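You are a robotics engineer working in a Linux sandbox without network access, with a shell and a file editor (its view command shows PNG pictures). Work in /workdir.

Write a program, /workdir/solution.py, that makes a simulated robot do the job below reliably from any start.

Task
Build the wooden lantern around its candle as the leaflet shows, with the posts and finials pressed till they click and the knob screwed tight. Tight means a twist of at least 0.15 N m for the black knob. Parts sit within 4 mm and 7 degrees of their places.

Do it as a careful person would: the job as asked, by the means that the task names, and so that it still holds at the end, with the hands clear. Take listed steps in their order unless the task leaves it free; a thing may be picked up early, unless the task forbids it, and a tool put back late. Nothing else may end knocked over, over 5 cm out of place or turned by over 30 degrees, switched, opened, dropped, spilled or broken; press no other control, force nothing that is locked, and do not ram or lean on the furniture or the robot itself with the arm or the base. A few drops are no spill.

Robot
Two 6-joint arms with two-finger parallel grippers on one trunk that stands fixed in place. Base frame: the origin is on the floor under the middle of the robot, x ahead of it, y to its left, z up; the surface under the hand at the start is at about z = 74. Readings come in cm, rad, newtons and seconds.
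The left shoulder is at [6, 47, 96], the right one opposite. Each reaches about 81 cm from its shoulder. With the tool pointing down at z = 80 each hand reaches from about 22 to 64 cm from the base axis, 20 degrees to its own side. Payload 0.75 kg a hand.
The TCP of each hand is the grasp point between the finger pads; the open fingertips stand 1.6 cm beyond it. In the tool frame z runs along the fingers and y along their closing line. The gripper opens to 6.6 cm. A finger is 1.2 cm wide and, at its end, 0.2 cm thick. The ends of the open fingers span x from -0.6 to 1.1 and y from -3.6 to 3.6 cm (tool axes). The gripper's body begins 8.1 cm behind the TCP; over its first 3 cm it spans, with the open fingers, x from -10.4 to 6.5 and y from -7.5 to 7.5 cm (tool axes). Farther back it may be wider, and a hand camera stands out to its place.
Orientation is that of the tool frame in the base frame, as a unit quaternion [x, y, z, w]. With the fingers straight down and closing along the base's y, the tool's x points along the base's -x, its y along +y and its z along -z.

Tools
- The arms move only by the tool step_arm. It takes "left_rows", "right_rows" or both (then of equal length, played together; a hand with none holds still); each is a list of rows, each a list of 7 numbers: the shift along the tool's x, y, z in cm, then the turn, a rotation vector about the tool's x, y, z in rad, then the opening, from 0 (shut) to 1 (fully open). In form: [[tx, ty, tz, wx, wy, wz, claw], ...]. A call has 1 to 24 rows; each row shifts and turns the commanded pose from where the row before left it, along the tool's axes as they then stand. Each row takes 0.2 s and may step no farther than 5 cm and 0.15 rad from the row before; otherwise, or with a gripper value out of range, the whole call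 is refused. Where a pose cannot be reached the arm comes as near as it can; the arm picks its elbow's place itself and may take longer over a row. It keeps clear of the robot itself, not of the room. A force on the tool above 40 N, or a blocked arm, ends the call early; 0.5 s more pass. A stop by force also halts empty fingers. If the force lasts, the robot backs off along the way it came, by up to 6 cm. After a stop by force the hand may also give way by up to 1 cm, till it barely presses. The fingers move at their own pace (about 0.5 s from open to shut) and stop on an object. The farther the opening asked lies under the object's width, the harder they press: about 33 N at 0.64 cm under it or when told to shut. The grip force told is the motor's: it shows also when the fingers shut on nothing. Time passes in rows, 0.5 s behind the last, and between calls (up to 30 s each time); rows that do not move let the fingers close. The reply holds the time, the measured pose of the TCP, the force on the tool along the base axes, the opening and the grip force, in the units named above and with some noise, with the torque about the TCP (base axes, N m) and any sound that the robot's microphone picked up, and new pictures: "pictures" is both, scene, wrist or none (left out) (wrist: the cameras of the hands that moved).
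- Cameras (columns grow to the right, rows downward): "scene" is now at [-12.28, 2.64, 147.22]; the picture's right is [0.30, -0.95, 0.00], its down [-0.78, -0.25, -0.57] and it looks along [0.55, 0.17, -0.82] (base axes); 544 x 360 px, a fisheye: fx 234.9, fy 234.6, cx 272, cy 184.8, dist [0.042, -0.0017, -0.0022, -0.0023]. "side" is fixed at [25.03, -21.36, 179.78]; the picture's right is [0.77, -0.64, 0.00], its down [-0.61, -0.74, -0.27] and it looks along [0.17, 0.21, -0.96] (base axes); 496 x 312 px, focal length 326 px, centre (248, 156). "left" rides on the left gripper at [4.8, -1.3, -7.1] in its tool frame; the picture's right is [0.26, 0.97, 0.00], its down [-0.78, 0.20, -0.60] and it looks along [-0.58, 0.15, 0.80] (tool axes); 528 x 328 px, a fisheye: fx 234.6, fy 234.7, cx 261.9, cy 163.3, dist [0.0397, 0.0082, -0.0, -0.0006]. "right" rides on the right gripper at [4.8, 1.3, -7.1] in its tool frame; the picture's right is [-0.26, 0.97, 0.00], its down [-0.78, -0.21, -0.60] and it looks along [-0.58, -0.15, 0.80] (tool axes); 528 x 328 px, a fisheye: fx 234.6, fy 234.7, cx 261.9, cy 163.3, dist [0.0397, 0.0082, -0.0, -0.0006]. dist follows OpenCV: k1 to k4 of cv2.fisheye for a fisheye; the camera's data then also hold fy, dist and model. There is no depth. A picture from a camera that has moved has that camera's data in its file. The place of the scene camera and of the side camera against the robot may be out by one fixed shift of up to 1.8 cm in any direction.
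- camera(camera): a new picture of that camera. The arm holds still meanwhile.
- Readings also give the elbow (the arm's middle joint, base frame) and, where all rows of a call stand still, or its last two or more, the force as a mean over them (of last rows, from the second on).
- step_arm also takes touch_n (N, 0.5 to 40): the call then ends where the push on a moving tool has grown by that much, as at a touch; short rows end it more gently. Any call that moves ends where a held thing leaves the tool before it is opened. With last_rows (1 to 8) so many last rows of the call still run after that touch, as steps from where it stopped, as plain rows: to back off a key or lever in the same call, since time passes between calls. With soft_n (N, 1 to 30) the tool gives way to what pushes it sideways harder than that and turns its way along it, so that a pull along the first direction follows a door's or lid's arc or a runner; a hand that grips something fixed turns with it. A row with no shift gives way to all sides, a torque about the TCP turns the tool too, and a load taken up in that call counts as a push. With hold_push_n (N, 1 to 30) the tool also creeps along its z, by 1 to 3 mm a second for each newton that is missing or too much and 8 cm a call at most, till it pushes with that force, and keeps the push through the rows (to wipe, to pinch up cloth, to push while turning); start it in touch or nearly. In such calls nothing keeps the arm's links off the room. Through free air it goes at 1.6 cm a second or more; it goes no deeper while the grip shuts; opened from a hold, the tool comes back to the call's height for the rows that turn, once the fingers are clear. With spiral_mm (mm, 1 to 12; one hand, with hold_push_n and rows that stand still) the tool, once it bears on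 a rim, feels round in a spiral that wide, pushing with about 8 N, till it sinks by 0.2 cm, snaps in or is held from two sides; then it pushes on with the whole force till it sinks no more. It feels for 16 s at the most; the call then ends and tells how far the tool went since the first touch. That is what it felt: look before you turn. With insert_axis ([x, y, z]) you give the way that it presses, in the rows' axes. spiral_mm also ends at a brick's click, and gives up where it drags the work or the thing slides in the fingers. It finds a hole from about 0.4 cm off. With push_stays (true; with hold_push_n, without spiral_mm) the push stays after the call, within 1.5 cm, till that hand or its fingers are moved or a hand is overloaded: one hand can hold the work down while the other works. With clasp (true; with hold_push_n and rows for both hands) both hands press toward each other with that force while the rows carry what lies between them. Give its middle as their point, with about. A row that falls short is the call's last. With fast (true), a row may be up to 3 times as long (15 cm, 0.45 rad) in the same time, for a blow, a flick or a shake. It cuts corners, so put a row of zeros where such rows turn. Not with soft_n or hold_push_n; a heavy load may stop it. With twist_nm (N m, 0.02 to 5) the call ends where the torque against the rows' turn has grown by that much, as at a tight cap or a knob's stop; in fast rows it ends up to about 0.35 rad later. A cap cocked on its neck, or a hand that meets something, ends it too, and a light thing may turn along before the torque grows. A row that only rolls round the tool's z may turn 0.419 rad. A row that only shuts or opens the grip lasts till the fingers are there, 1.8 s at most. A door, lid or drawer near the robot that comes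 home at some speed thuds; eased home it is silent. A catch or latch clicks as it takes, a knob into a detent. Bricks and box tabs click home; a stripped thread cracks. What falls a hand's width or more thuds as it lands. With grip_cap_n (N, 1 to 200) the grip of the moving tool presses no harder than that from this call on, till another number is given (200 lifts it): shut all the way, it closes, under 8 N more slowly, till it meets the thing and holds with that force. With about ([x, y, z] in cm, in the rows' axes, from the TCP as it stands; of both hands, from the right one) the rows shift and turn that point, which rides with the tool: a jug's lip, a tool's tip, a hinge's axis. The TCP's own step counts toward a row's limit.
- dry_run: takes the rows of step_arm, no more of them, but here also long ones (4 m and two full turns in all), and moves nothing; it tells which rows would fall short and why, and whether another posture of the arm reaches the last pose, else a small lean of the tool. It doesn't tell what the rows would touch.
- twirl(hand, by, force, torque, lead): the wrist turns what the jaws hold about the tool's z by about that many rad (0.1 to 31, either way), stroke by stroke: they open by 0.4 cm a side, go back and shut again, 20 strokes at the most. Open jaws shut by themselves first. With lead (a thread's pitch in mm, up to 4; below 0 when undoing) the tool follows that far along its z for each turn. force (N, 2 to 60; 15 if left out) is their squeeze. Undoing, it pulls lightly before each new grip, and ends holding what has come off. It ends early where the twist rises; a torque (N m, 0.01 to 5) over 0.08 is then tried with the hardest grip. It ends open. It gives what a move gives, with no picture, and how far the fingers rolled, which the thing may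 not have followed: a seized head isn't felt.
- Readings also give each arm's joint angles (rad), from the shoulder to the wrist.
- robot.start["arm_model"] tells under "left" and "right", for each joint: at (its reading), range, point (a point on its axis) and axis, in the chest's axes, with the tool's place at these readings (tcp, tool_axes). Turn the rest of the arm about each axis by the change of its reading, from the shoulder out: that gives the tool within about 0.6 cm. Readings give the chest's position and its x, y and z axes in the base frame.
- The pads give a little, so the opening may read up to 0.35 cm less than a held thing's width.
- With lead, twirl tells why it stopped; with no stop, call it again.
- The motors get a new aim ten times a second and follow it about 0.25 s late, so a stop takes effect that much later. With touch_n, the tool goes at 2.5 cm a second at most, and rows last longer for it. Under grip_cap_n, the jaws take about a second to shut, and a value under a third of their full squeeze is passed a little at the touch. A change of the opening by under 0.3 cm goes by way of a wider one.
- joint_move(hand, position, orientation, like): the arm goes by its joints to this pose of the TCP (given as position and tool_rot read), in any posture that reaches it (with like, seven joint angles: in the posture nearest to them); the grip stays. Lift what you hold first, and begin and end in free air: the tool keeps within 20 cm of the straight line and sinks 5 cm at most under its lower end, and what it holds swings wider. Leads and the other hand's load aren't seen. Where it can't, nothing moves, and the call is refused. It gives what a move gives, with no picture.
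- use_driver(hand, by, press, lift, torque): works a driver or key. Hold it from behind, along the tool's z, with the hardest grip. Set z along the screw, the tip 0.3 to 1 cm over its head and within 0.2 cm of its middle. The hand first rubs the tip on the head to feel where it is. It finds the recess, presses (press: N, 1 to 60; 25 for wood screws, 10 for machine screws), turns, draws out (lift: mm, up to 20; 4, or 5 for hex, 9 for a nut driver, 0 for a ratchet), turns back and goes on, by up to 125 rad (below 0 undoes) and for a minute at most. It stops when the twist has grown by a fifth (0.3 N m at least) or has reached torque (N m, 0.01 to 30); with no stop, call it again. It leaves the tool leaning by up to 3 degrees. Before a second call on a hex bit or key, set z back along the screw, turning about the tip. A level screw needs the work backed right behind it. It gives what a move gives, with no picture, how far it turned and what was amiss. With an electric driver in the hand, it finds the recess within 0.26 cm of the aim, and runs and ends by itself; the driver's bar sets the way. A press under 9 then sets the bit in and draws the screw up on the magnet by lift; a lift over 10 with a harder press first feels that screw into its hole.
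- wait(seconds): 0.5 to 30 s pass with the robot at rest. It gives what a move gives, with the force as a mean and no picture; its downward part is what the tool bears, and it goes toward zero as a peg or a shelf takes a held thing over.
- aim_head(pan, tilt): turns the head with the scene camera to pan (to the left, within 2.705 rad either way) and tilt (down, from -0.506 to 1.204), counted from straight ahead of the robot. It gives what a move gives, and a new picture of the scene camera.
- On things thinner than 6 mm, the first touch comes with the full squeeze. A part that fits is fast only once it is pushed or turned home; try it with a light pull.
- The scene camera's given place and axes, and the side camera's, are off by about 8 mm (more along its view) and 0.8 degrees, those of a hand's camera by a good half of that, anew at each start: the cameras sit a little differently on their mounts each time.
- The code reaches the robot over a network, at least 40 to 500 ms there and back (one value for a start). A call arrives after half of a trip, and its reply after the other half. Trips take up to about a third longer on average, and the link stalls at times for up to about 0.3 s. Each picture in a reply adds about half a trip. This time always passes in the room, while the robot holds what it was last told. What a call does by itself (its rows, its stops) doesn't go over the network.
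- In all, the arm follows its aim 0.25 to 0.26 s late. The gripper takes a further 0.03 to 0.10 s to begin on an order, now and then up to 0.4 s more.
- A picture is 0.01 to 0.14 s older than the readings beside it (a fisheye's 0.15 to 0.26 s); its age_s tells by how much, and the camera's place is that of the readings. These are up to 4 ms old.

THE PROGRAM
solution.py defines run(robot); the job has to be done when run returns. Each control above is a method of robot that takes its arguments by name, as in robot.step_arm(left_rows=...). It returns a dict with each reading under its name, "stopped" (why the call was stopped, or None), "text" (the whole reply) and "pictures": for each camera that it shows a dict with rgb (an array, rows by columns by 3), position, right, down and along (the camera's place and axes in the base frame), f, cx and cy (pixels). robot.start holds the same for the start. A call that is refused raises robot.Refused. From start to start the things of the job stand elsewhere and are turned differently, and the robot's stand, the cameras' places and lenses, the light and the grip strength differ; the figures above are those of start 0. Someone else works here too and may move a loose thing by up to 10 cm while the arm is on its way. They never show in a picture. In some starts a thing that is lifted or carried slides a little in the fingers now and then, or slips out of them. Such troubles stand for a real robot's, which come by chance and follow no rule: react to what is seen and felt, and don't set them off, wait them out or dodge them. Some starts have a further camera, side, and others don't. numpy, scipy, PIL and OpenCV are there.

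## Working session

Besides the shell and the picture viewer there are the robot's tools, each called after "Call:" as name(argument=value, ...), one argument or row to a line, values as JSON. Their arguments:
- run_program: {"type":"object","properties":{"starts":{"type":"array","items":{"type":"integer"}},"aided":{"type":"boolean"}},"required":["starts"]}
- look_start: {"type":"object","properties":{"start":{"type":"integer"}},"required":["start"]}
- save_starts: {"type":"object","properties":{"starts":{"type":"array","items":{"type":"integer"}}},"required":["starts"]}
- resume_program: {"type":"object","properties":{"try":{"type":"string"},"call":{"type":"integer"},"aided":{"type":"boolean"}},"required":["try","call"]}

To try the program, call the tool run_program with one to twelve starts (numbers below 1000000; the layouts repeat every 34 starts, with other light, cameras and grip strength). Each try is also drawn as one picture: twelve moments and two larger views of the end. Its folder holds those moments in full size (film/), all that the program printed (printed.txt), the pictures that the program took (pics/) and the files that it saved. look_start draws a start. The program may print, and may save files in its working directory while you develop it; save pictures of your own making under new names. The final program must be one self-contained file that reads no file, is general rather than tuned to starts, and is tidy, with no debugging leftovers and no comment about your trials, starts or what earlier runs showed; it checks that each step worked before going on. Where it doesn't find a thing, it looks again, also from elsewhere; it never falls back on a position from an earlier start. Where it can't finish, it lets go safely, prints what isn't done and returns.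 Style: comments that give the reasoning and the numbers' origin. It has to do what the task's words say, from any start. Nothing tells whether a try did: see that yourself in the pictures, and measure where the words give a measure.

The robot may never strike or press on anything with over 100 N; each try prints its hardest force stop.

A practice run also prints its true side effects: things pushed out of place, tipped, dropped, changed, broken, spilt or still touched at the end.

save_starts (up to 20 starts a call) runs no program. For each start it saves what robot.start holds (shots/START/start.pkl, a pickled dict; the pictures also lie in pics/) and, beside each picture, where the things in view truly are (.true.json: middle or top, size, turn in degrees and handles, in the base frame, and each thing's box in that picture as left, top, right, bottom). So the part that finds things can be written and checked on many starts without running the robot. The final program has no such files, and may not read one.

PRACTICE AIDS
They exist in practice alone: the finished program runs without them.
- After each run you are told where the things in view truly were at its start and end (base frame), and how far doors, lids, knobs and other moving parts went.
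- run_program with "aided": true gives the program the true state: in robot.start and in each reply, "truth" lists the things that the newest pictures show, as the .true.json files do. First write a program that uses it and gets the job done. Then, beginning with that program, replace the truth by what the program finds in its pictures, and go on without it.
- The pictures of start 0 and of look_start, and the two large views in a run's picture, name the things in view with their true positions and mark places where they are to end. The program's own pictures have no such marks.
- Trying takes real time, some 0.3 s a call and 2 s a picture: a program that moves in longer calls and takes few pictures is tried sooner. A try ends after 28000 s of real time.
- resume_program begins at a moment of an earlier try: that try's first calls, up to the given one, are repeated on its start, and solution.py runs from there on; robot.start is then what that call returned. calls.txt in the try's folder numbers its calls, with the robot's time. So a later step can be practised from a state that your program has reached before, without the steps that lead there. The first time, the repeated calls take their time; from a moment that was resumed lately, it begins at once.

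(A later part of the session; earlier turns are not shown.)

```bash
cd /workdir; cat src/a_geometry.py src/b_shapes.py
```

```text
"""Builds the wooden lantern with two soft arms and their hand cameras.

Lengths are in cm and angles in rad, in the robot's base frame; a pose is a 4 x 4 matrix.
"""
import collections
import contextlib
import copy
import functools
import itertools
import re

import cv2
import numpy as np
from scipy.linalg import block_diag
from scipy.sparse.csgraph import dijkstra
from scipy.spatial.transform import Rotation

cv2.setNumThreads(1)

HANDS = ('left', 'right')
TABLE = 74.0                      # the task's height of the work surface
UP = np.array([0.0, 0.0, 1.0])
QUARTERS = [k * np.pi / 2 for k in range(4)]


class Trouble(Exception):
    """A step did not work; the caller may look again and repeat it."""


class Missing(Trouble):
    """A thing is not where it was thought to be."""

    def __init__(self, thing):
        super().__init__(f'the {thing.kind} is not where it was')
        self.thing = thing


# ---------------------------------------------------------------- poses

def turn(vector):
    return cv2.Rodrigues(np.asarray(vector, float))[0]


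def turn_of(R):
    return Rotation.from_matrix(R).as_rotvec()


def about_y(angle):
    return turn([0, angle, 0])


def about_z(angle):
    return turn([0, 0, angle])


def pose(place=(0, 0, 0), R=np.eye(3)):
    T = np.eye(4)
    T[:3, :3], T[:3, 3] = R, place
    return T


def upright(place, yaw=0.0):
    return pose(place, about_z(yaw))


def inverse(T):
    return pose(-T[:3, 3] @ T[:3, :3], T[:3, :3].T)


def carry(T, points):
    return np.asarray(points) @ T[:3, :3].T + T[:3, 3]


def nudged(T, step):
    """T shifted by step[:3] and turned about its own origin by step[3:], along its parent's axes."""
    return pose(T[:3, 3] + step[:3], turn(step[3:]) @ T[:3, :3])


def shifted(T, step):
    return pose(T[:3, 3] + step, T[:3, :3])


def step_to(T1, T0):
    """The step that nudges T0 into T1."""
    return np.concatenate([T1[:3, 3] - T0[:3, 3], turn_of(T1[:3, :3] @ T0[:3, :3].T)])


def yaw_of(T):
    return np.arctan2(T[1, 0], T[0, 0])


def lean_of(T):
    return np.arccos(np.clip(T[2, 2], -1, 1))


def wrap(angle, period=2 * np.pi):
    return (angle + period / 2) % period - period / 2


def ramp(value, low, high):
    return np.clip((value - low) / (high - low), 0, 1)


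def norm(v):
    return np.sqrt((np.asarray(v, float) ** 2).sum(-1))


def unit(v):
    return v / (norm(v)[..., None] + 1e-12)


def cross(a, b):
    return a[..., [1, 2, 0]] * b[..., [2, 0, 1]] - a[..., [2, 0, 1]] * b[..., [1, 2, 0]]


def skew(v):
    return np.array([[0, -v[2], v[1]], [v[2], 0, -v[0]], [-v[1], v[0], 0]])


def spread(shift, height, lean, yaw):
    """Standard deviations of a pose: sideways, up, tipping and turning."""
    return np.array([shift, shift, height, lean, lean, yaw], float)


def tool_axes(heading, tilt, roll=0.0):
    """Fingers down, tipped forward by tilt towards heading, then rolled about themselves."""
    return about_z(heading) @ about_y(-tilt) @ np.diag([-1.0, 1, -1]) @ about_z(roll)


# ---------------------------------------------------------------- the arm as its motors read it

# Link lengths and joint ranges are those of robot.start['arm_model'], with the signs of the
# right arm; the third of the seven readings belongs to a joint that these arms do not have.
SHOULDER = {'left': np.array([6.0, 47, 96]), 'right': np.array([6.0, -47, 96])}
UPPER_ARM, FOREARM, HAND_LENGTH = np.array([5.95, 0, 30]), 30.0, 19.97
CRANK = np.arctan2(UPPER_ARM[0], UPPER_ARM[2])
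LOWEST = np.array([-3.05, -1.81, 0.035, -3.05, -1.83, -3.05])
HIGHEST = np.array([3.05, 1.22, 3.10, 3.05, 2.19, 3.05])
READINGS = [0, 1, 3, 4, 5, 6]
SIGNS = {'left': np.array([-1, 1, 1, -1, 1, -1]), 'right': np.ones(6)}


def linkage(side, q):
    """The tool's pose, and a point and the direction of each joint's axis."""
    waist = about_z(q[0])
    upper = waist @ about_y(q[1])
    fore = upper @ about_y(q[2])
    rolled = fore @ about_z(q[3])
    tool = rolled @ about_y(q[4]) @ about_z(q[5])
    elbow = SHOULDER[side] + upper @ UPPER_ARM
    wrist = elbow + fore[:, 2] * FOREARM
    points = np.array([SHOULDER[side], SHOULDER[side], elbow, wrist, wrist, wrist])
    axes = np.array([UP, waist[:, 1], waist[:, 1], fore[:, 2], rolled[:, 1], tool[:, 2]])
    return pose(wrist + tool[:, 2] * HAND_LENGTH, tool), points, axes


def jacobian(side, q):
    """How each joint shifts and turns the tool."""
    tool, points, axes = linkage(side, q)
    return np.vstack([cross(axes, tool[:3, 3] - points).T, axes.T])


def joints_for(side, T):
    """Joint angles for any number of tool poses, elbow up and wrist bent forward."""
    wrist = T[..., :3, 3] - T[..., :3, 2] * HAND_LENGTH - SHOULDER[side]
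    upper = norm(UPPER_ARM)
    bend = np.arccos(np.clip((norm(wrist) ** 2 - upper ** 2 - FOREARM ** 2) / (2 * upper * FOREARM), -1, 1))
    waist = np.arctan2(wrist[..., 1], wrist[..., 0])
    pitch = (np.arctan2(norm(wrist[..., :2]), wrist[..., 2]) + bend
             - np.arctan2(FOREARM * np.sin(bend), upper + FOREARM * np.cos(bend)))
    c, s, cp, sp = (f(angle)[..., None] for angle in (waist, pitch) for f in (np.cos, np.sin))
    out, y, up = c * T[..., 0, :3] + s * T[..., 1, :3], c * T[..., 1, :3] - s * T[..., 0, :3], T[..., 2, :3]
    x, z = cp * out - sp * up, sp * out + cp * up   # the tool's axes along the forearm's
    return np.stack([waist, pitch - bend - CRANK, bend + CRANK, np.arctan2(y[..., 2], x[..., 2]),
                     np.arccos(np.clip(z[..., 2], -1, 1)), np.arctan2(z[..., 1], -z[..., 0])], -1)


def strain(q):
    """What a posture costs: nothing when easy, without bound near a joint's stop or a straight elbow or wrist."""
    bend, twist, pitch, roll = q[..., 2] - CRANK, abs(q[..., 3]), q[..., 4], abs(q[..., 5])
    cost = (3 * ramp(-bend, -0.9, -0.4) ** 2 + 3 * ramp(-pitch, -0.7, -0.2) ** 2 + 0.3 * twist ** 2
            + ramp(roll, 2.6, 2.9) + 2 * ramp(q[..., 1] - HIGHEST[1], -0.13, -0.03))
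    spare = np.minimum(q - LOWEST, HIGHEST - q) - [0.12, 0.03, 0.12, 0.12, 0.12, 0.12]   # the shoulder's stop bounds the reach
    allowed = (spare > 0).all(-1) & (bend > 0.4) & (bend < 2.4) & (pitch > 0.2) & (twist < 1.9)
    return np.where(allowed, cost, np.inf)


def loads(side, q):
    """The weight on each joint, from how far out the arm's mass lies from its axis; about 1 at full stretch."""
    T, points, axes = linkage(side, q)
    masses = [0.4 * points[1] + 0.6 * points[2], 0.6 * points[2] + 0.4 * points[3], (points[3] + T[:3, 3]) / 2]
    beyond = np.array([np.sum(masses[k:], 0) - (3 - k) * point for k, point in zip((0, 0, 1, 2, 2, 2), points)])
    return -cross(axes, beyond)[:, 2] / 60


# ---------------------------------------------------------------- shapes

GREEN, BROWN, CREAM, WHITE, BLACK, GREY = range(6)


class Shape:
    """A thing as boxes, upright cylinders and balls, with sample points on its edges.

    An edge point is a row of: place, direction of the edge, the normals of the two faces that
    meet there, colour, and the length of edge that it stands for.
    """

    def __init__(self, colour, spacing):
        self.colour, self.spacing = colour, spacing
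        self.boxes, self.cylinders, self.balls = [], [], []
        self.edges = np.zeros((0, 14))

    def _points(self, place, along, face1, face2, colour, length):
        rows = np.zeros((len(place), 14))
        rows[:, :3], rows[:, 3:6], rows[:, 6:9], rows[:, 9:12] = place, along, face1, face2
        rows[:, 12], rows[:, 13] = self.colour if colour is None else colour, length / len(place)
        return rows

    def line(self, a, b, face1, face2, colour=None):
        a, b = np.array(a, float), np.array(b, float)
        count = max(2, round(norm(b - a) / self.spacing))
        place = a + np.outer((np.arange(count) + 0.8) / (count + 0.6), b - a)   # keeps off the corners
        self.edges = np.vstack([self.edges, self._points(place, unit(b - a), face1, face2, colour, norm(b - a))])
        return self

    def rectangle(self, x, y, z, wide, deep, facing, inward=False, colour=None):
        """The rim of a level face that looks up (1) or down (-1); inward makes it a hole's rim."""
        for side, along, half, length in ((0, 1, wide / 2, deep / 2), (1, 0, deep / 2, wide / 2)):
            for out in (np.eye(3)[side], -np.eye(3)[side]):
                middle, reach = np.array([x, y, z]) + out * half, np.eye(3)[along] * length
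                self.line(middle - reach, middle + reach, UP * facing, -out if inward else out, colour)
        return self

    def ring(self, x, y, z, radius, facing, inward=False, colour=None):
        count = max(10, round(2 * np.pi * radius / self.spacing))
        angle = np.arange(count) * 2 * np.pi / count
        out = np.c_[np.cos(angle), np.sin(angle), np.zeros(count)]
        rows = self._points([x, y, z] + radius * out, cross(UP, out), UP * facing, -out if inward else out,
                            colour, 2 * np.pi * radius)
        self.edges = np.vstack([self.edges, rows])
        return self

    def solid(self, x, y, low, high, wide, deep):
        self.boxes.append((np.array([x, y, (low + high) / 2]), np.array([wide, deep, high - low]) / 2))
        return self

    def box(self, x, y, low, high, wide, deep, ends=(-1, 1), colour=None):
        for facing in ends:
            self.rectangle(x, y, high if facing > 0 else low, wide, deep, facing, colour=colour)
        for i, j in itertools.product((-1, 1), repeat=2):
            corner = x + i * wide / 2, y + j * deep / 2
            self.line((*corner, low), (*corner, high), (i, 0, 0), (0, j, 0), colour)
        return self.solid(x, y, low, high, wide, deep)

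    def cylinder(self, x, y, low, high, radius, ends=(-1, 1), colour=None):
        for facing in ends:
            self.ring(x, y, high if facing > 0 else low, radius, facing, colour=colour)
        self.cylinders.append((x, y, low, high, radius, colour))
        return self

    def ball(self, z, radius, half_height, cut=np.inf):
        """A ball that may be squashed, or cut flat this far above and below its middle."""
        self.balls.append((np.array([0, 0, z]), np.array([radius, radius, half_height]), cut))
        return self

    def done(self):
        """Works out the boxes round all solids, and the ball round those."""
        self.blocks = (self.boxes + [(middle, np.minimum(half, [np.inf, np.inf, cut])) for middle, half, cut in self.balls]
                       + [(np.array([x, y, (low + high) / 2]), np.array([r, r, (high - low) / 2]))
                          for x, y, low, high, r, _ in self.cylinders])
        self.rounding = [0.0] * len(self.boxes) + [half[0] for _, half in self.blocks[len(self.boxes):]]
        extremes = np.array([*self.edges[:, :3], *(middle + sign * half for middle, half in self.blocks for sign in (-1, 1))])
        low, high = extremes.min(0), extremes.max(0)
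        self.middle, self.half = (low + high) / 2, (high - low) / 2
        self.radius, self.height = norm(self.half), high[2]
        return self

    def outline(self, eye):
        """The edge points that face the eye, with the outlines of the round solids."""
        view = eye - self.edges[:, :3]
        found = [self.edges[((view * self.edges[:, 6:9]).sum(1) > 0) | ((view * self.edges[:, 9:12]).sum(1) > 0)]]
        for x, y, low, high, radius, colour in self.cylinders:
            towards = eye[:2] - [x, y]
            count = max(1, round((high - low) / self.spacing))
            heights = np.outer(low + (high - low) * (np.arange(count) + 0.5) / count, UP)
            for sign in (-1, 1) if norm(towards) > 1.5 * radius else ():
                angle = np.arctan2(towards[1], towards[0]) + sign * np.arccos(radius / norm(towards))
                out, view = np.array([np.cos(angle), np.sin(angle), 0]), np.array([*unit(towards), 0])
                found.append(self._points([x, y, 0] + radius * out + heights, UP, out + view, out - view,
                                          colour, high - low))
        for middle, half, cut in self.balls:
            view = (eye - middle) / half
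            first = unit(cross(view, np.array([0.6, 0.8, 0])))
            second, angle = cross(unit(view), first), np.arange(32)[:, None] * np.pi / 16
            out = first * np.cos(angle) + second * np.sin(angle)
            place = view / (view @ view) + np.sqrt(max(1 - 1 / (view @ view), 0)) * out
            found.append(self._points(middle + place * half, unit(cross(view, out) * half), out + unit(view),
                                      out - unit(view), None, 2 * np.pi * half[0])[abs(place * half)[:, 2] < cut])
        return np.vstack(found)

    def hides(self, points, eye):
        """Which of the points have one of the solids between them and the eye."""
        skin = 0.02   # a point on a solid's own surface must not count as behind it
        ray = eye - points + 1e-9
        hidden = np.zeros(len(points), bool)

        def slabs(start, way, half):
            a, b = (-half - start) / way, (half - start) / way
            return np.minimum(a, b).max(1), np.maximum(a, b).min(1)

        def sphere(start, way):
            a, b = (way * way).sum(1), (start * way).sum(1)
            root = np.sqrt(np.maximum(b * b - a * ((start * start).sum(1) - 1), 0))
            return (-b - root) / a, (-b + root) / a

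        spans = [slabs(points - middle, ray, half - skin) for middle, half in self.boxes]
        # A cylinder is a ball without end that is cut flat.
        rods = [((x, y, (low + high) / 2), np.array([r, r, np.inf]), (high - low) / 2) for x, y, low, high, r, _ in self.cylinders]
        for middle, half, cut in self.balls + rods:
            a = sphere((points - middle) / (half - skin), ray / (half - skin))
            b = slabs(points[:, 2:] - middle[2], ray[:, 2:], cut - skin)
            spans.append((np.maximum(a[0], b[0]), np.minimum(a[1], b[1])))
        for enter, leave in spans:
            hidden |= (leave > np.maximum(enter, 0)) & (enter < 1)
        return hidden


# The kit's sizes, measured from close pictures of its parts. Each part's origin is the middle of
# its underside.
BASE_TOP = 2.0
CORNERS = [(5.0 * i, 5.0 * j) for i, j in ((1, 1), (-1, 1), (-1, -1), (1, -1))]
TENON, POST_TOP = 1.1, 14.12
PANEL_HEIGHT = 12.8
ROOF_TOP, SCREW_TOP = 1.42, 7.7
ROOF_PINS = [(1.045 * x, 1.045 * y) for x, y in CORNERS]
BLOCK_HEIGHT = 1.2
BLOCK_WIDTHS = {'large block': 5.8, 'medium block': 4.5, 'small block': 3.2}
TRAY_FLOOR, TRAY_RIM, TRAY_SIZE = 0.5, 1.5, (32.0, 28.0)
LEAFLET_LEAN = 0.41
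RACK_PLACES, POST_ROW, PANEL_ROW = (-4.6, 0.6, 5.8, 11.0), -6.95, 6.05   # along and across the left tray


def kit_shapes():
    shapes = {}
    base = shapes['base'] = Shape(BROWN, 0.5).box(0, 0, 0.25, BASE_TOP, 14.5, 14.5)
    base.cylinder(0, 0, BASE_TOP, BASE_TOP + 0.7, 0.33, (1,), CREAM)
    for x, y in CORNERS:
        base.rectangle(x, y, BASE_TOP, 1.2, 1.2, 1, inward=True)
    shapes['dish'] = Shape(BROWN, 0.4).cylinder(0, 0, 0, 1.5, 2.9).ring(0, 0, 1.5, 2.3, 1, inward=True)
    shapes['candle'] = Shape(CREAM, 0.5).cylinder(0, 0, 0, 7.0, 2.19).solid(0, 0, 7.0, 8.9, 0.8, 0.8)
    post = shapes['post'] = Shape(GREY, 0.6).box(0, 0, TENON, POST_TOP, 2.0, 2.0).solid(0, 0, 0, TENON, 1.1, 1.1)
    post.cylinder(0, 0, POST_TOP, 15.0, 0.33, (1,), CREAM)
    shapes['panel'] = Shape(BROWN, 0.7).box(0, 0, 0, PANEL_HEIGHT, 8.6, 0.5)
    roof = shapes['roof'] = Shape(GREY, 0.5).box(0, 0, 0, ROOF_TOP, 13.25, 13.25)
    roof.box(0, 0, ROOF_TOP, 4.8, 1.15, 1.15, (1,), CREAM).cylinder(0, 0, 4.8, SCREW_TOP, 0.36, (1,))
    for x, y in ROOF_PINS:
        roof.cylinder(x, y, ROOF_TOP, ROOF_TOP + 0.7, 0.3, (1,), CREAM)
    for name, wide in BLOCK_WIDTHS.items():
        block = shapes[name] = Shape(BROWN, 0.35).box(0, 0, 0, BLOCK_HEIGHT, wide, wide)
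        block.rectangle(0, 0, BLOCK_HEIGHT, 1.3, 1.3, 1, inward=True)
    bead = shapes['bead'] = Shape(GREY, 0.2).ball(0.9, 1.2, 1.2, cut=0.9)
    bead.ring(0, 0, 0, 0.8, -1).ring(0, 0, 1.8, 0.8, 1).ring(0, 0, 1.8, 0.42, 1, inward=True)
    knob = shapes['knob'] = Shape(BLACK, 0.3).cylinder(0, 0, 0, 0.9, 1.08, (-1,))
    knob.cylinder(0, 0, 0.9, 1.86, 1.48, (-1,)).ball(1.86, 1.48, 1.24)
    shapes['finial'] = Shape(BLACK, 0.2).cylinder(0, 0, 0, 0.95, 0.83, (-1,)).ball(0.95, 0.83, 0.85)
    long, wide = TRAY_SIZE
    tray = shapes['tray'] = Shape(GREEN, 1.0).rectangle(0, 0, 0, long - 0.25, wide - 0.25, -1)
    tray.rectangle(0, 0, TRAY_RIM - 0.15, long - 0.1, wide - 0.1, 1)   # the rim is rounded
    tray.solid(0, 0, 0, TRAY_FLOOR, long - 0.3, wide - 0.3)
    for sign in (-1, 1):
        tray.solid(sign * (long / 2 - 0.3), 0, 0, TRAY_RIM - 0.15, 0.35, wide - 0.25)
        tray.solid(0, sign * (wide / 2 - 0.3), 0, TRAY_RIM - 0.15, long - 0.25, 0.35)
    rack = shapes['rack'] = Shape(CREAM, 0.8).box(3.2, POST_ROW, TRAY_FLOOR, TRAY_FLOOR + TENON, 20.0, 3.4, (1,))
    for x in RACK_PLACES:
        rack.solid(x - 0.65, PANEL_ROW, TRAY_FLOOR, 1.7, 0.6, 7.2).solid(x + 0.65, PANEL_ROW, TRAY_FLOOR, 1.7, 0.6, 7.2)
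    shapes['leaflet'] = Shape(CREAM, 1.5).box(0, 0, 0, 29.7, 0.3, 42.0)
    # The robot's own stand, with the margin at which the arms refuse to go nearer.
    shapes['stand'] = Shape(BLACK, 1.0).solid(-6, 0, 0, 85.0, 50, 130)
    shapes['wall'] = Shape(GREY, 1.0).solid(0, -5, 0, 100, 200, 10)
    shapes['sticks'] = Shape(CREAM, 0.8).box(10, 5, TRAY_FLOOR, 1.7, 0.8, 10, (1,)).box(4, 5, TRAY_FLOOR, 1.7, 0.8, 10, (1,))
    # The gripper behind its fingers, within the span that the task gives: the rail, the bracket,
    # the camera and the wrist.
    shapes['gripper'] = (Shape(BLACK, 1.0).solid(0.25, 0, -11.1, -8.1, 7.5, 15.0).solid(-6.9, 0, -14.0, -8.1, 7.0, 6.0)
                         .solid(5.0, 0, -11.0, -6.2, 3.0, 5.0).solid(0, 0, -23.0, -11.1, 7.0, 7.0))
    shapes['fingers'] = Shape(BLACK, 1.0).solid(0.6, 0, -8.1, 1.6, 5.0, 13.0)
    shapes['forearm'] = Shape(BLACK, 1.0).solid(0, 0, -3.0, FOREARM, 7.0, 7.0)
    return {name: shape.done() for name, shape in shapes.items()}


SHAPES = kit_shapes()

# A finger in the tool frame, measured from the hand cameras' pictures, with y counted outward from
# its inner face. Its tip, knuckle, bulge and root are each given as z, both ends in x, and thickness.
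FINGER = [(1.6, -0.18, 0.78, 0.21), (-3.4, -1.4, 1.9, 3.0), (-4.7, -1.7, 2.95, 3.9), (-7.0, -2.0, 3.2, 4.2)]
TIP = np.array([0.3, 0.0, 1.6])


def finger_corners(gap, side):
    return [np.array([(x, side * (gap / 2 + y), z) for x in (back, front) for y in (0, thick)])
            for z, back, front, thick in FINGER]


def finger_section(z):
    """A finger's ends in x and its thickness at this z."""
    sections = np.array(FINGER)[::-1]
    return [np.interp(z, sections[:, 0], sections[:, k]) for k in (1, 2, 3)]


def finger_bodies(gap):
    """Both fingers as stacks of boxes, for what they hide."""
    shape = Shape(BLACK, 1.0)
    for side, (low, high) in itertools.product((-1, 1), itertools.pairwise((-8.1, -4.7, -2.8, -1.2, 0.3, 1.6))):
        back, front, thick = finger_section((low + high) / 2)
        shape.solid((back + front) / 2, side * (gap + thick) / 2, low, high, front - back, thick)
    return shape.done()


def finger_shape(gap):
    """The edges that both fingertips show against the background: outer, inner and the very end."""
    shape = Shape(BLACK, 0.25)
    for side in (-1, 1):
        tip, inward = finger_corners(gap, side)[0], (0, -side, 0)
        shape.line(tip[3], tip[3] + [0.648, 1.17 * side, -3.0], (0.98, 0, 0.2), (0, 0.93 * side, 0.37))
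        shape.line(tip[0], tip[0] + [-1.026, 0.264 * side, -3.0], (-0.95, 0, 0.3), inward)
        shape.line(tip[0], tip[2], UP, inward)
    return shape.done()
```

```bash
cd /workdir; cat src/f_hand.py src/g_bench.py
```

```text
# ---------------------------------------------------------------- one arm

def camera_pose(data):
    U, _, V = np.linalg.svd(np.array([data['right'], data['down'], data['along']]).T)
    return pose(data['position'], U @ V)


class Hand:
    """Moves one arm, whose joints trail their commands by friction and sag.

    A joint only follows once its command leads it by a certain angle. That lead is added to each
    command, for the direction that the joint is to go in, and is learnt anew from each free move.
    """
    # The leads in rad, measured on these arms: the middle between both directions and half their
    # difference, each as a constant and as a share of the joint's load.
    SAG = np.array([[0, -4, -4, 0, -1, 1], [0, -9.5, -8, 0, 0, 0]]) / 1000
    PLAY = np.array([[2.1, 3.5, 2.5, 1.2, 2, 1.2], [0, 7.5, 5, 0, 0, 0]]) / 1000
    SCATTER = np.array([1.2, 2, 2.5, 3, 3.5, 3]) / 1000   # of a lead from move to move
    STIFFNESS = np.array([70, 265, 240, 70, 190, 20])   # N m a rad, measured by pressing
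    TICK = 0.00153   # the step of the joint readings
    OPEN = 6.6

    def __init__(self, robot, world, side, hands, heard):
        self.robot, self.side, self.hands, self.heard = robot, side, hands, heard
        start = robot.start
        self.wrist = Wrist(world, side, self.angles(start))
        mount = inverse(self.told(start)) @ camera_pose(start['pictures'][side])
        self.camera = Camera(world, mount, [0.35, 0.35, 0.5] + [0.006] * 3, self.wrist)   # the task's mounting error
        self.fingers = Thing(world, 'fingers', pose(), [0.08] * 3 + [0.002] * 3, self.wrist)
        self.claw, self.squeeze, self.held = 1.0, 200, None
        self.way, self.learnt = np.zeros(6), np.zeros((6, 2))   # for each joint: more sag, more play
        self.unsure = np.tile(np.diag([0.003, 0.002]) ** 2, (6, 1, 1))
        self.read(start)
        self.assume(self.q)
        self.window = Picture(start['pictures'][side], self.camera)
        self.hide(self.window)
        self.window.free = cv2.erode(self.window.free, np.ones((21, 21)))   # aims miss by some 10 px

    def told(self, reply):
        return pose(reply[f'{self.side}_position'], Rotation.from_quat(reply[f'{self.side}_tool_rot']).as_matrix())

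    def angles(self, reply):
        """The joint angles. They read in steps of 1.5 mrad; the tool's pose is told more finely and fills these in."""
        q = np.array(reply[f'{self.side}_joint angles'])[READINGS] * SIGNS[self.side]
        weights = 0.0005 / np.repeat([0.01, 0.0007], 3)
        slopes = np.vstack([jacobian(self.side, q) * weights[:, None], np.eye(6)])
        misses = np.pad(step_to(self.told(reply), linkage(self.side, q)[0]) * weights, (0, 6))
        return q + np.linalg.lstsq(slopes, misses, rcond=None)[0]

    @property
    def q(self):
        return self.wrist.q

    def read(self, reply):
        q = self.angles(reply)
        if abs(q - self.q).max() > 0.0006:   # less than that is the readings' own noise
            self.wrist.read(q)
        self.gap = reply[f'{self.side}_finger_gap']
        self.twist = -self.told(reply)[:3, 2] @ reply[f'{self.side}_torque']   # against a forward roll

    def call(self, tool, **arguments):
        try:
            reply = getattr(self.robot, tool)(**arguments)
        except self.robot.Refused as refusal:
            self.assume(self.q)
            raise Trouble(f'{tool} was refused: {refusal}') from None
        for hand in self.hands.values() if tool != 'camera' else ():
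            hand.read(reply)
        self.heard += [sound for line in re.findall('heard: (.*)', reply['text']) for sound in line.split(', ')]
        return reply

    def pose(self, q=None):
        """Where the fingers truly are, now or at the readings q."""
        return self.wrist.pose(q) @ self.fingers.local()

    def posture(self, T):
        """Roughly the readings at any number of poses; good enough to judge their strain."""
        errors = self.wrist.world.x[self.wrist.errors]
        return joints_for(self.side, pose(-errors[9:12]) @ T) - errors[:6]

    def joints(self, T, near=None):
        """The readings at which the fingers truly have the pose T, by Newton's method."""
        q = self.posture(T) if near is None else near
        for _ in range(6):
            miss = step_to(T, self.pose(q))
            if norm(miss * [1, 1, 1, 20, 20, 20]) < 0.005:
                break
            q = q + np.clip(np.linalg.solve(jacobian(self.side, q), miss), -0.3, 0.3)
        if norm(miss[:3]) > 0.1 or q[2] < CRANK + 0.2 or q[4] < 0.12 or (q < LOWEST).any() or (q > HIGHEST).any():
            raise Trouble(f'the {self.side} hand cannot reach there')
        return q

    def grips(self, part):
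        """Whether the shut fingers have the part between them; the task says that the pads give by up to 0.35 cm."""
        return max(GRIPS[part.kind][2] - 0.4, 0.2) < self.gap < GRIPS[part.kind][2] + 0.3

    def balls(self, gap=None):
        load = self.held and (self.held.shape, inverse(self.pose()) @ self.held.pose())
        return bulk(self.gap if gap is None else gap, load)

    def solids(self, q=None):
        """The hand and forearm as obstacles for the other hand."""
        _, points, axes = linkage(self.side, self.q if q is None else q)
        forearm = pose(points[2], np.c_[cross(axes[2], axes[3]), axes[2], axes[3]])
        return [(SHAPES['gripper'], self.pose(q)), (SHAPES['fingers'], self.pose(q)), (SHAPES['forearm'], forearm)]

    def lead(self, q, way):
        load = loads(self.side, q)
        return (self.SAG[0] + self.SAG[1] * load + self.learnt[:, 0]
                + way * (self.PLAY[0] + self.PLAY[1] * abs(load) + self.learnt[:, 1]))

    def learn(self, before, asked):
        """A small Kalman filter for each joint. One that has stuck shows only that it needs more than it got."""
        surprise = self.command - self.q - self.lead(self.q, self.way)
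        stuck = abs(self.q - before) < 0.5 * self.TICK
        self.unsure += np.diag([0.0006, 0.0002]) ** 2 * (1 + 10 * min(norm(self.q - before), 1))
        for k in np.flatnonzero(asked & ~(stuck & (surprise * self.way < 0))):
            lever = np.array([1, self.way[k]])
            gain = self.unsure[k] @ lever / (lever @ self.unsure[k] @ lever + self.SCATTER[k] ** 2)
            self.learnt[k] += gain * np.clip(surprise[k] + stuck[k] * self.way[k] * self.TICK, -0.01, 0.01)
            self.unsure[k] -= np.outer(gain, lever @ self.unsure[k])

    def rows(self, command):
        """The rows from the last command to this one, each within the tool's limits.

        The robot keeps steps to 0.01 cm and 0.01 degree; they are rounded here, or the remainders would add up.
        """
        count, rows = int(apart(self.aim, linkage(self.side, command)[0]) / 3.6) + 1, []
        for q in np.linspace(self.command, command, count + 1)[1:]:
            step = step_to(inverse(self.aim) @ linkage(self.side, q)[0], pose())
            shift, spin = step[:3].round(2), np.radians(np.degrees(step[3:]).round(2))
            self.aim = self.aim @ pose(shift, turn(spin))
            rows.append([*shift.tolist(), *spin.tolist(), self.claw])
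        self.command = command
        return rows

    def play(self, rows, **options):
        for k in range(0, len(rows), 24):
            reply = self.call('step_arm', **{f'{self.side}_rows': rows[k:k + 24]}, pictures='none', **options)
            if reply['stopped'] or 'out of reach' in reply['text']:
                self.assume(self.q)
                raise Trouble(f'the {self.side} arm was stopped: {reply["stopped"] or "out of reach"}')

    def follow(self, path, free=True, start=None, rest=1):
        """Takes the joints through the readings of the path, and rests for some rows. Only a free move teaches their leads."""
        rows, before, moved = [], self.q, np.zeros(6, bool)
        at = self.q if start is None else start
        for q in path:
            going = abs(q - at) > 0.5 * self.TICK
            self.way, at, moved = np.where(going, np.sign(q - at), self.way), np.where(going, q, at), moved | going
            rows += self.rows(np.where(moved, q + self.lead(q, self.way), self.command))
        self.meant = path[-1]
        self.play(rows + [row for _ in range(rest) for row in self.rows(self.command)])
        if free:
            self.learn(before, moved)

    def line(self, T, step, q=None, slow=True):
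        """Readings along the straight line to T, from here or from the readings q, slowing down towards its end."""
        start, path, done = self.pose(q), [self.q if q is None else q], 0.0
        length = apart(start, T) + 1e-6
        while done < length:
            done = min(done + min(step, 0.12 + 0.5 * (length - done) if slow else step), length)
            path.append(self.joints(nudged(start, step_to(T, start) * done / length), path[-1]))
        return path[1:]

    def move(self, T, step=1.0, within=0.3, tries=3):
        """Goes straight to T through free air, and makes good what is missing."""
        for _ in range(tries):
            self.follow(self.line(T, step))
            if apart(self.pose(), T) < within:
                return

    def open(self, gap, squeeze=200):
        """Sets the fingers' gap, and the most that they may squeeze with in N; 200 is no limit."""
        claw = float(np.clip(gap / self.OPEN, 0, 1))
        if (claw, squeeze) != (self.claw, self.squeeze):
            self.claw, self.squeeze = claw, squeeze
            self.play(self.rows(self.command) + self.rows(self.command), grip_cap_n=squeeze)

    def roll(self, angle, free=True):
        """Takes the last joint alone to this reading."""
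        self.follow(np.linspace(self.meant, [*self.meant[:5], angle], 3)[1:], free, self.meant)

    def hover(self, T, tries):
        """Comes down to T from just above it, with every joint wound up in the way that it takes downwards.

        That repeats to half a millimetre. The leads become the mean of what these tries have needed.
        """
        q = self.joints(T, self.q)
        down = -np.linalg.inv(jacobian(self.side, q))[:, 2]
        self.way = self.way if tries else np.where(down < 0, -1.0, 1.0)
        above = q - 0.5 * down - 0.005 * self.way
        back, forth = (above + self.lead(q, sign * self.way) for sign in (-1, 1))
        commands = [(self.command + back) / 2, back, back, (back + forth) / 2, *np.linspace(forth, forth + q - above, 5)]
        self.meant = q
        self.play([row for command in commands + commands[-1:] for row in self.rows(command)])
        self.learnt[:, 0] += (q - self.q) / (min(tries, 2) + 1.2)

    def sink(self, depth, step, rest=1):
        """Goes on straight down from where the last move was meant to end; returns how far it is held up."""
        path = self.line(shifted(self.pose(self.meant), -depth * UP), step, self.meant, slow=False)
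        self.follow(path, False, self.meant, rest)
        return self.pose()[2, 3] - self.pose(self.meant)[2, 3]

    def press(self, force):
        """Presses down that much harder for a moment, by loading each joint with its share of the force."""
        before, more = self.command, -force * jacobian(self.side, self.q)[2] / 100 / self.STIFFNESS
        self.play([row for share in (0.3, 0.7, 1, 1, 1, 1, 1, 0.7, 0.3, 0, 0, 0) for row in self.rows(before + share * more)])

    def assume(self, command):
        self.command, self.meant, self.aim = command, self.q, linkage(self.side, command)[0]

    def reckon(self):
        """Gives the arm a command that is known here: rows only tell it steps from its last one."""
        self.assume(self.q + self.lead(self.q, np.zeros(6)))
        self.call('joint_move', hand=self.side, position=self.aim[:3, 3].tolist(),
                  orientation=Rotation.from_matrix(self.aim[:3, :3]).as_quat().tolist(),
                  like=np.insert(self.command * SIGNS[self.side], 2, 0).tolist())

    def sees(self, poses, points):
        """Which of the points the camera would show beside the open fingers, from each of the hand's poses."""
        cameras = poses @ self.camera.local()
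        spots = self.window.pixels(carry(self.window.T, (points - cameras[:, None, :3, 3]) @ cameras[:, :3, :3]))
        return self.window.has(self.window.free, spots)

    def hide(self, picture):
        """Leaves this hand and its forearm out of the picture."""
        own = picture.camera is self.camera
        for side in (-1, 1):
            corners = [carry(self.pose(), section) for section in finger_corners(self.gap, side)]
            for near, far in zip(corners, corners[1:]):
                picture.blot(picture.free, np.vstack([near, far]), 3 if own else 1)
        for shape, T in [] if own else self.solids()[::2]:
            for block in shape.blocks:
                corners = carry(T, box_corners(*block))
                if (carry(inverse(picture.T), corners)[:, 2] > 1).all():
                    picture.blot(picture.free, corners, 2)


# ---------------------------------------------------------------- looking about

class Bench:
    """Both hands, and what their cameras have shown of the table."""
    # The right hand's first views, mirrored for the left: the TCP from the middle between the
    # trays, tilt and roll. The first shows both trays and the base; then the roll changes by
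    # degrees, so that each view's error is small by what the ones before have taught.
    SURVEY = [(0, -16, 27, 0.6, -2.9), (8, -40, 27, 0.6, -2.9), (-8, -52, 27, 0.5, -2.9), (-14, -10, 28, 0.5, -2.9),
              (-6, -24, 24, 0.15, -1.7), (-14, -10, 24, 0.2, -0.7), (-18, -26, 24, 0, 0.9), (-20, -46, 26, -0.2, 0)]
    CLEAR_VIEWS = unit(np.array([[-0.22, 0, 1], [-0.42, 0, 1]]))   # in the tool frame: over and between the fingertips
    SLIDES = np.diag([0.8, 0.8, 0, 0, 0, 0.1])[[0, 1, 5]]   # about as far as a hand's camera follows edges

    def __init__(self, robot):
        self.world, self.hands, self.head, self.heard = World(), {}, None, []
        self.finder, self.surveyed = Finder(self.world), 0
        self.stand = self.world.add('stand', pose(), np.zeros(6))
        for side in HANDS:
            self.hands[side] = Hand(robot, self.world, side, self.hands, self.heard)

    @property
    def base(self):
        return self.world.of('base')[0]

    def clicked(self):
        """A post or finial snaps as it goes home, and pops if it is drawn out again."""
        return [sound for sound in self.heard if sound in ('snap', 'pop')][-1:] == ['snap']

    def other(self, hand):
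        return self.hands['left' if hand.side == 'right' else 'right']

    def visible(self):
        """The things whose shapes are known well enough to steer by."""
        return [thing for thing in self.world.things if thing.kind not in ('leaflet', 'wall', 'stand')]

    def placed(self, without=()):
        """Shapes and poses of all that is not in a hand."""
        return [(thing.shape, thing.pose()) for thing in self.world.things
                if thing not in without and not any(thing is hand.held for hand in self.hands.values())]

    def travel(self, hand, q):
        room = Room(self.placed() + self.other(hand).solids())
        if abs(q - hand.q).max() > hand.TICK:
            hand.follow(Router(hand, room, hand.balls()).way(hand.q, q))

    def aimed(self, hand, place, tilt, roll):
        """The readings for a pose that is given for the right hand, or its mirror image for the left."""
        sign = 1 if hand.side == 'right' else -1
        place = np.array(place) * [1, sign, 1]
        way = place - SHOULDER[hand.side]
        return hand.posture(pose(place, tool_axes(np.arctan2(way[1], way[0]), tilt, sign * roll)))

    def park(self, hand):
        self.travel(hand, self.aimed(hand, (30, -50, 108), 0, 0))

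    def look(self, hand, tries=2):
        """Takes a picture with a hand's camera and learns from it."""
        picture = Picture(hand.call('camera', camera=hand.side)['pictures'][hand.side], hand.camera)
        if hand.gap > 3 and not hand.held:
            hand.fingers.shape = finger_shape(hand.gap)
            self.world.study(picture, [hand.fingers], 1)
        for either in self.hands.values():
            either.hide(picture)
        world = self.world
        things = self.visible()
        before = world.x.copy(), world.P.copy()
        picture.sights = world.study(picture, things, tries)
        for thing, slips, least in self.slips():
            share, worth = picture.shows(thing)
            if share < least and worth > 12:
                better, unknowns = world.trace(picture, thing, slips)
                if better > max(share + 0.08, 0.5):
                    world.x, world.P = before
                    world.x[thing.unknowns] = unknowns
                    world.P[thing.unknowns, thing.unknowns] += 0.1 * slips.T @ slips
                    before = world.x.copy(), world.P.copy()
                    picture.sights = world.study(picture, things, tries)
        return picture

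    def slips(self):
        """What can move unfelt: a part in the fingers, and the base on the table.

        Each comes with its three likeliest steps, and the share of its edges below which these are tried.
        """
        for part in filter(None, (hand.held for hand in self.hands.values())):
            pivot = np.array([0, 0.1, 0])
            yield part, np.array([[*cross(pivot, part.local()[:3, 3] - TIP / 2), *pivot], [0.4, 0, 0, 0, 0, 0], [0, 0, 0.5, 0, 0, 0]]), 0.6
        for base in self.world.of('base'):
            if base.parent is None:
                yield from ((base, size * self.SLIDES, least) for size, least in ((1, 0.6), (2.5, 0.3)))

    def look_with_head(self):
        data = self.hands['left'].call('aim_head', pan=0, tilt=0.9)['pictures']['scene']
        self.head = self.head or Camera(self.world, camera_pose(data), [0.8] * 3 + [0.012] * 3)   # the task's error
        picture = Picture(data, self.head)
        for hand in self.hands.values():
            hand.hide(picture)
        return picture

    def find_trays(self):
        """Finds the large things from the head, and with them what stands in the trays' racks."""
        world, picture = self.world, self.look_with_head()
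        trays, bases = (self.finder.guesses(kind, [picture], count, []) for kind, count in (('tray', 2), ('base', 1)))
        if len(trays) < 2 or not bases:
            raise Trouble('the trays and the base are not to be seen')
        rough, exact = spread(1.5, 0.02, 0.002, 0.08), spread(0.2, 0.01, 0.001, 0.005)
        left, right = (world.add('tray', T, rough) for _, T in sorted(trays, key=lambda guess: -guess[1][1, 3]))
        world.add('base', bases[0][1], rough)
        rack = world.add('rack', pose(), exact, left)
        world.add('sticks', pose(), exact, right)
        for x in RACK_PLACES:
            world.add('post', pose((x, POST_ROW, TRAY_FLOOR)), spread(0.1, 0.01, 0.006, 0.02), rack)
            world.add('panel', upright((x, PANEL_ROW, TRAY_FLOOR), np.pi / 2), spread(0.15, 0.01, 0.015, 0.015), rack)
        world.study(picture, world.of('tray', 'base'))
        self.finder.find_leaflet(picture)
        world.add('wall', shifted(pose(right.pose()[:3, 3]), (0, -42, 0)), np.zeros(6))   # the nearest that the wall stands
        return picture

    def find_lantern(self):
        """Follows the base, with all that stands on it, to where it has been pushed."""
        for hand in self.hands.values():
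            self.park(hand)
        picture, base = self.look_with_head(), self.base
        share, unknowns = self.world.trace(picture, base, 6 * self.SLIDES)
        if share < 0.4:
            raise Trouble('the base is not to be found')
        base.put(nudged(base.nominal, np.array(unknowns)), spread(0.5, 0.02, 0.002, 0.05))
        self.world.study(picture, self.visible())

    def sweep(self):
        """Pictures of the whole table from both hands."""
        middle = np.mean([tray.pose()[:3, 3] for tray in self.world.of('tray')], 0)
        pictures = []
        for hand in self.hands.values():
            self.park(self.other(hand))
            for *offset, tilt, roll in self.SURVEY:
                q = self.aimed(hand, middle * [0.5, 0.5 if hand.side == 'right' else -0.5, 1] + [26, 0, 0] + offset, tilt, roll)
                if np.isfinite(strain(q)):
                    self.travel(hand, q)
                    pictures.append(self.look(hand, tries=8))
        return pictures

    def survey(self):
        world, finder = self.world, self.finder
        world.things = [self.stand]
        for hand in self.hands.values():
            hand.reckon()
        for hand in self.hands.values():
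            self.park(hand)
        from_head = self.find_trays()
        pictures = self.sweep()
        world.study(from_head, world.of('tray', 'base', 'rack', 'post', 'panel'))
        for picture in pictures:
            world.anchor(picture, self.visible())
        pictures.append(from_head)
        finder.find_front_edge(pictures)
        missing = list(LOOSE)
        for thing in finder.find(LOOSE, pictures):
            missing.remove(thing.kind)
        # What is still missing after a few more views is hidden, and is sought again when it is needed.
        self.search(missing, None, pictures, 5)
        self.surveyed = finder.coverage(pictures)[1]

    def search(self, kinds, near, pictures, views):
        """Looks for things: from several sides round the place where they were last, then where the table was seen least."""
        kinds, targets = list(kinds), []
        for view in range(views):
            if not kinds:
                break
            target = near if near is not None and view < 3 else self.least_seen(pictures, targets, near)
            targets.append(target)
            hands = sorted(self.hands.values(), key=lambda hand: norm(target - SHOULDER[hand.side]))
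            hand = hands[target is near and view == 2]
            with contextlib.suppress(Trouble):
                eyes = [picture.T[:3, 3] for picture in pictures if picture.q is not None]
                self.travel(hand, self.viewpoint(hand, box_corners(target, np.array([7, 7, 0])), 1.25,
                                                 self.other(hand).solids(), self.placed(), unlike=eyes))
                pictures.append(self.look(hand, tries=8))
                for thing in self.finder.find(kinds, pictures):
                    kinds.remove(thing.kind)

    def least_seen(self, pictures, tried, near):
        grid, weight = self.finder.coverage(pictures)
        need = np.exp(-(weight + self.surveyed * (near is None)) / 0.25) * self.finder.on_table(grid, 1)
        need *= (np.minimum(*(norm(grid - shoulder) for shoulder in SHOULDER.values())) < 80) & (abs(grid[..., 1] + 4) < 58)
        for thing in self.world.of('base', 'roof', 'leaflet'):   # nothing shows under or behind these
            beyond = abs(carry(inverse(upright(thing.pose()[:3, 3], yaw_of(thing.pose()))), grid)[..., :2])
            need *= (beyond > [15 if thing.kind == 'leaflet' else 7, thing.shape.half[1]]).any(-1)
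        need = cv2.blur(need, (9, 9)) / (1 + (0 if near is None else norm(grid - near) / 25))
        for target in tried:
            need *= 0.3 + 0.7 * ramp(norm(grid - target), 6, 16)
        return grid[np.unravel_index(need.argmax(), need.shape)]

    def viewpoint(self, hand, points, slope, keep_off=(), in_the_way=(), along=None, unlike=()):
        """A posture in which the camera looks down on the points at about this slope.

        The hand stays clear of the shapes to keep off. It looks rather along a level line, if one
        is given, and not from where the eyes were that it is to be unlike.
        """
        target, mount = points.mean(0), hand.camera.local()[:3, 3]
        way, poses = target - SHOULDER[hand.side], [hand.pose()]
        for swing, tilt, roll in itertools.product(np.arange(-0.9, 1, 0.3), np.arange(0, 1.5, 0.2), (0, -0.8, 0.8, -1.6, 1.6, -2.7, 2.7)):
            R = tool_axes(np.arctan2(way[1], way[0]) + swing, tilt, roll)
            poses += [pose(target - R @ (distance * aim + mount), R) for distance in (19, 22, 26, 30, 35) for aim in self.CLEAR_VIEWS]
        poses = np.array(poses)
        postures, eyes = hand.posture(poses), poses[:, :3, 3] + poses[:, :3, :3] @ mount
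        postures[0] = hand.q
        rays, travel = unit(eyes - target), norm((postures - hand.q) * [1, 1, 1, 0.5, 0.5, 0.3])
        shown = hand.sees(poses, points)
        costs = (0.5 * strain(postures) + norm(eyes - target) / 8 + 4 * (np.arcsin(rays[:, 2]) - slope) ** 2
                 + 0.2 * travel + 0.3 * (travel > 0) + 6 * (1 - shown.mean(1)))
        if along is not None:
            costs += 1.5 * (1 - (unit(rays[:, :2]) @ unit(along[:2])) ** 2)
        for eye in unlike:
            costs += 6 * ramp(rays @ unit(eye - target), 0.8, 1)
        router = Router(hand, Room(self.placed() + list(keep_off)), bulk(hand.OPEN))
        screens = [(shape, inverse(T)) for shape, T in [*in_the_way, (self.stand.shape, pose())]]
        best, tested = (np.inf, None), 0
        for k in np.argsort(costs):
            if costs[k] >= best[0] or tested > 60:
                break
            gap = router.gap(postures[k])
            if gap > 2.0:
                hidden = np.any([shape.hides(carry(back, points), carry(back, eyes[k])) for shape, back in screens], 0)
                best, tested = min(best, (costs[k] + 0.5 * max(4 - gap, 0) + 5 * (hidden & shown[k]).mean(), k)), tested + 1
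        if best[1] is None:
            raise Trouble(f'the {hand.side} hand finds no place to look from')
        return postures[best[1]]
```

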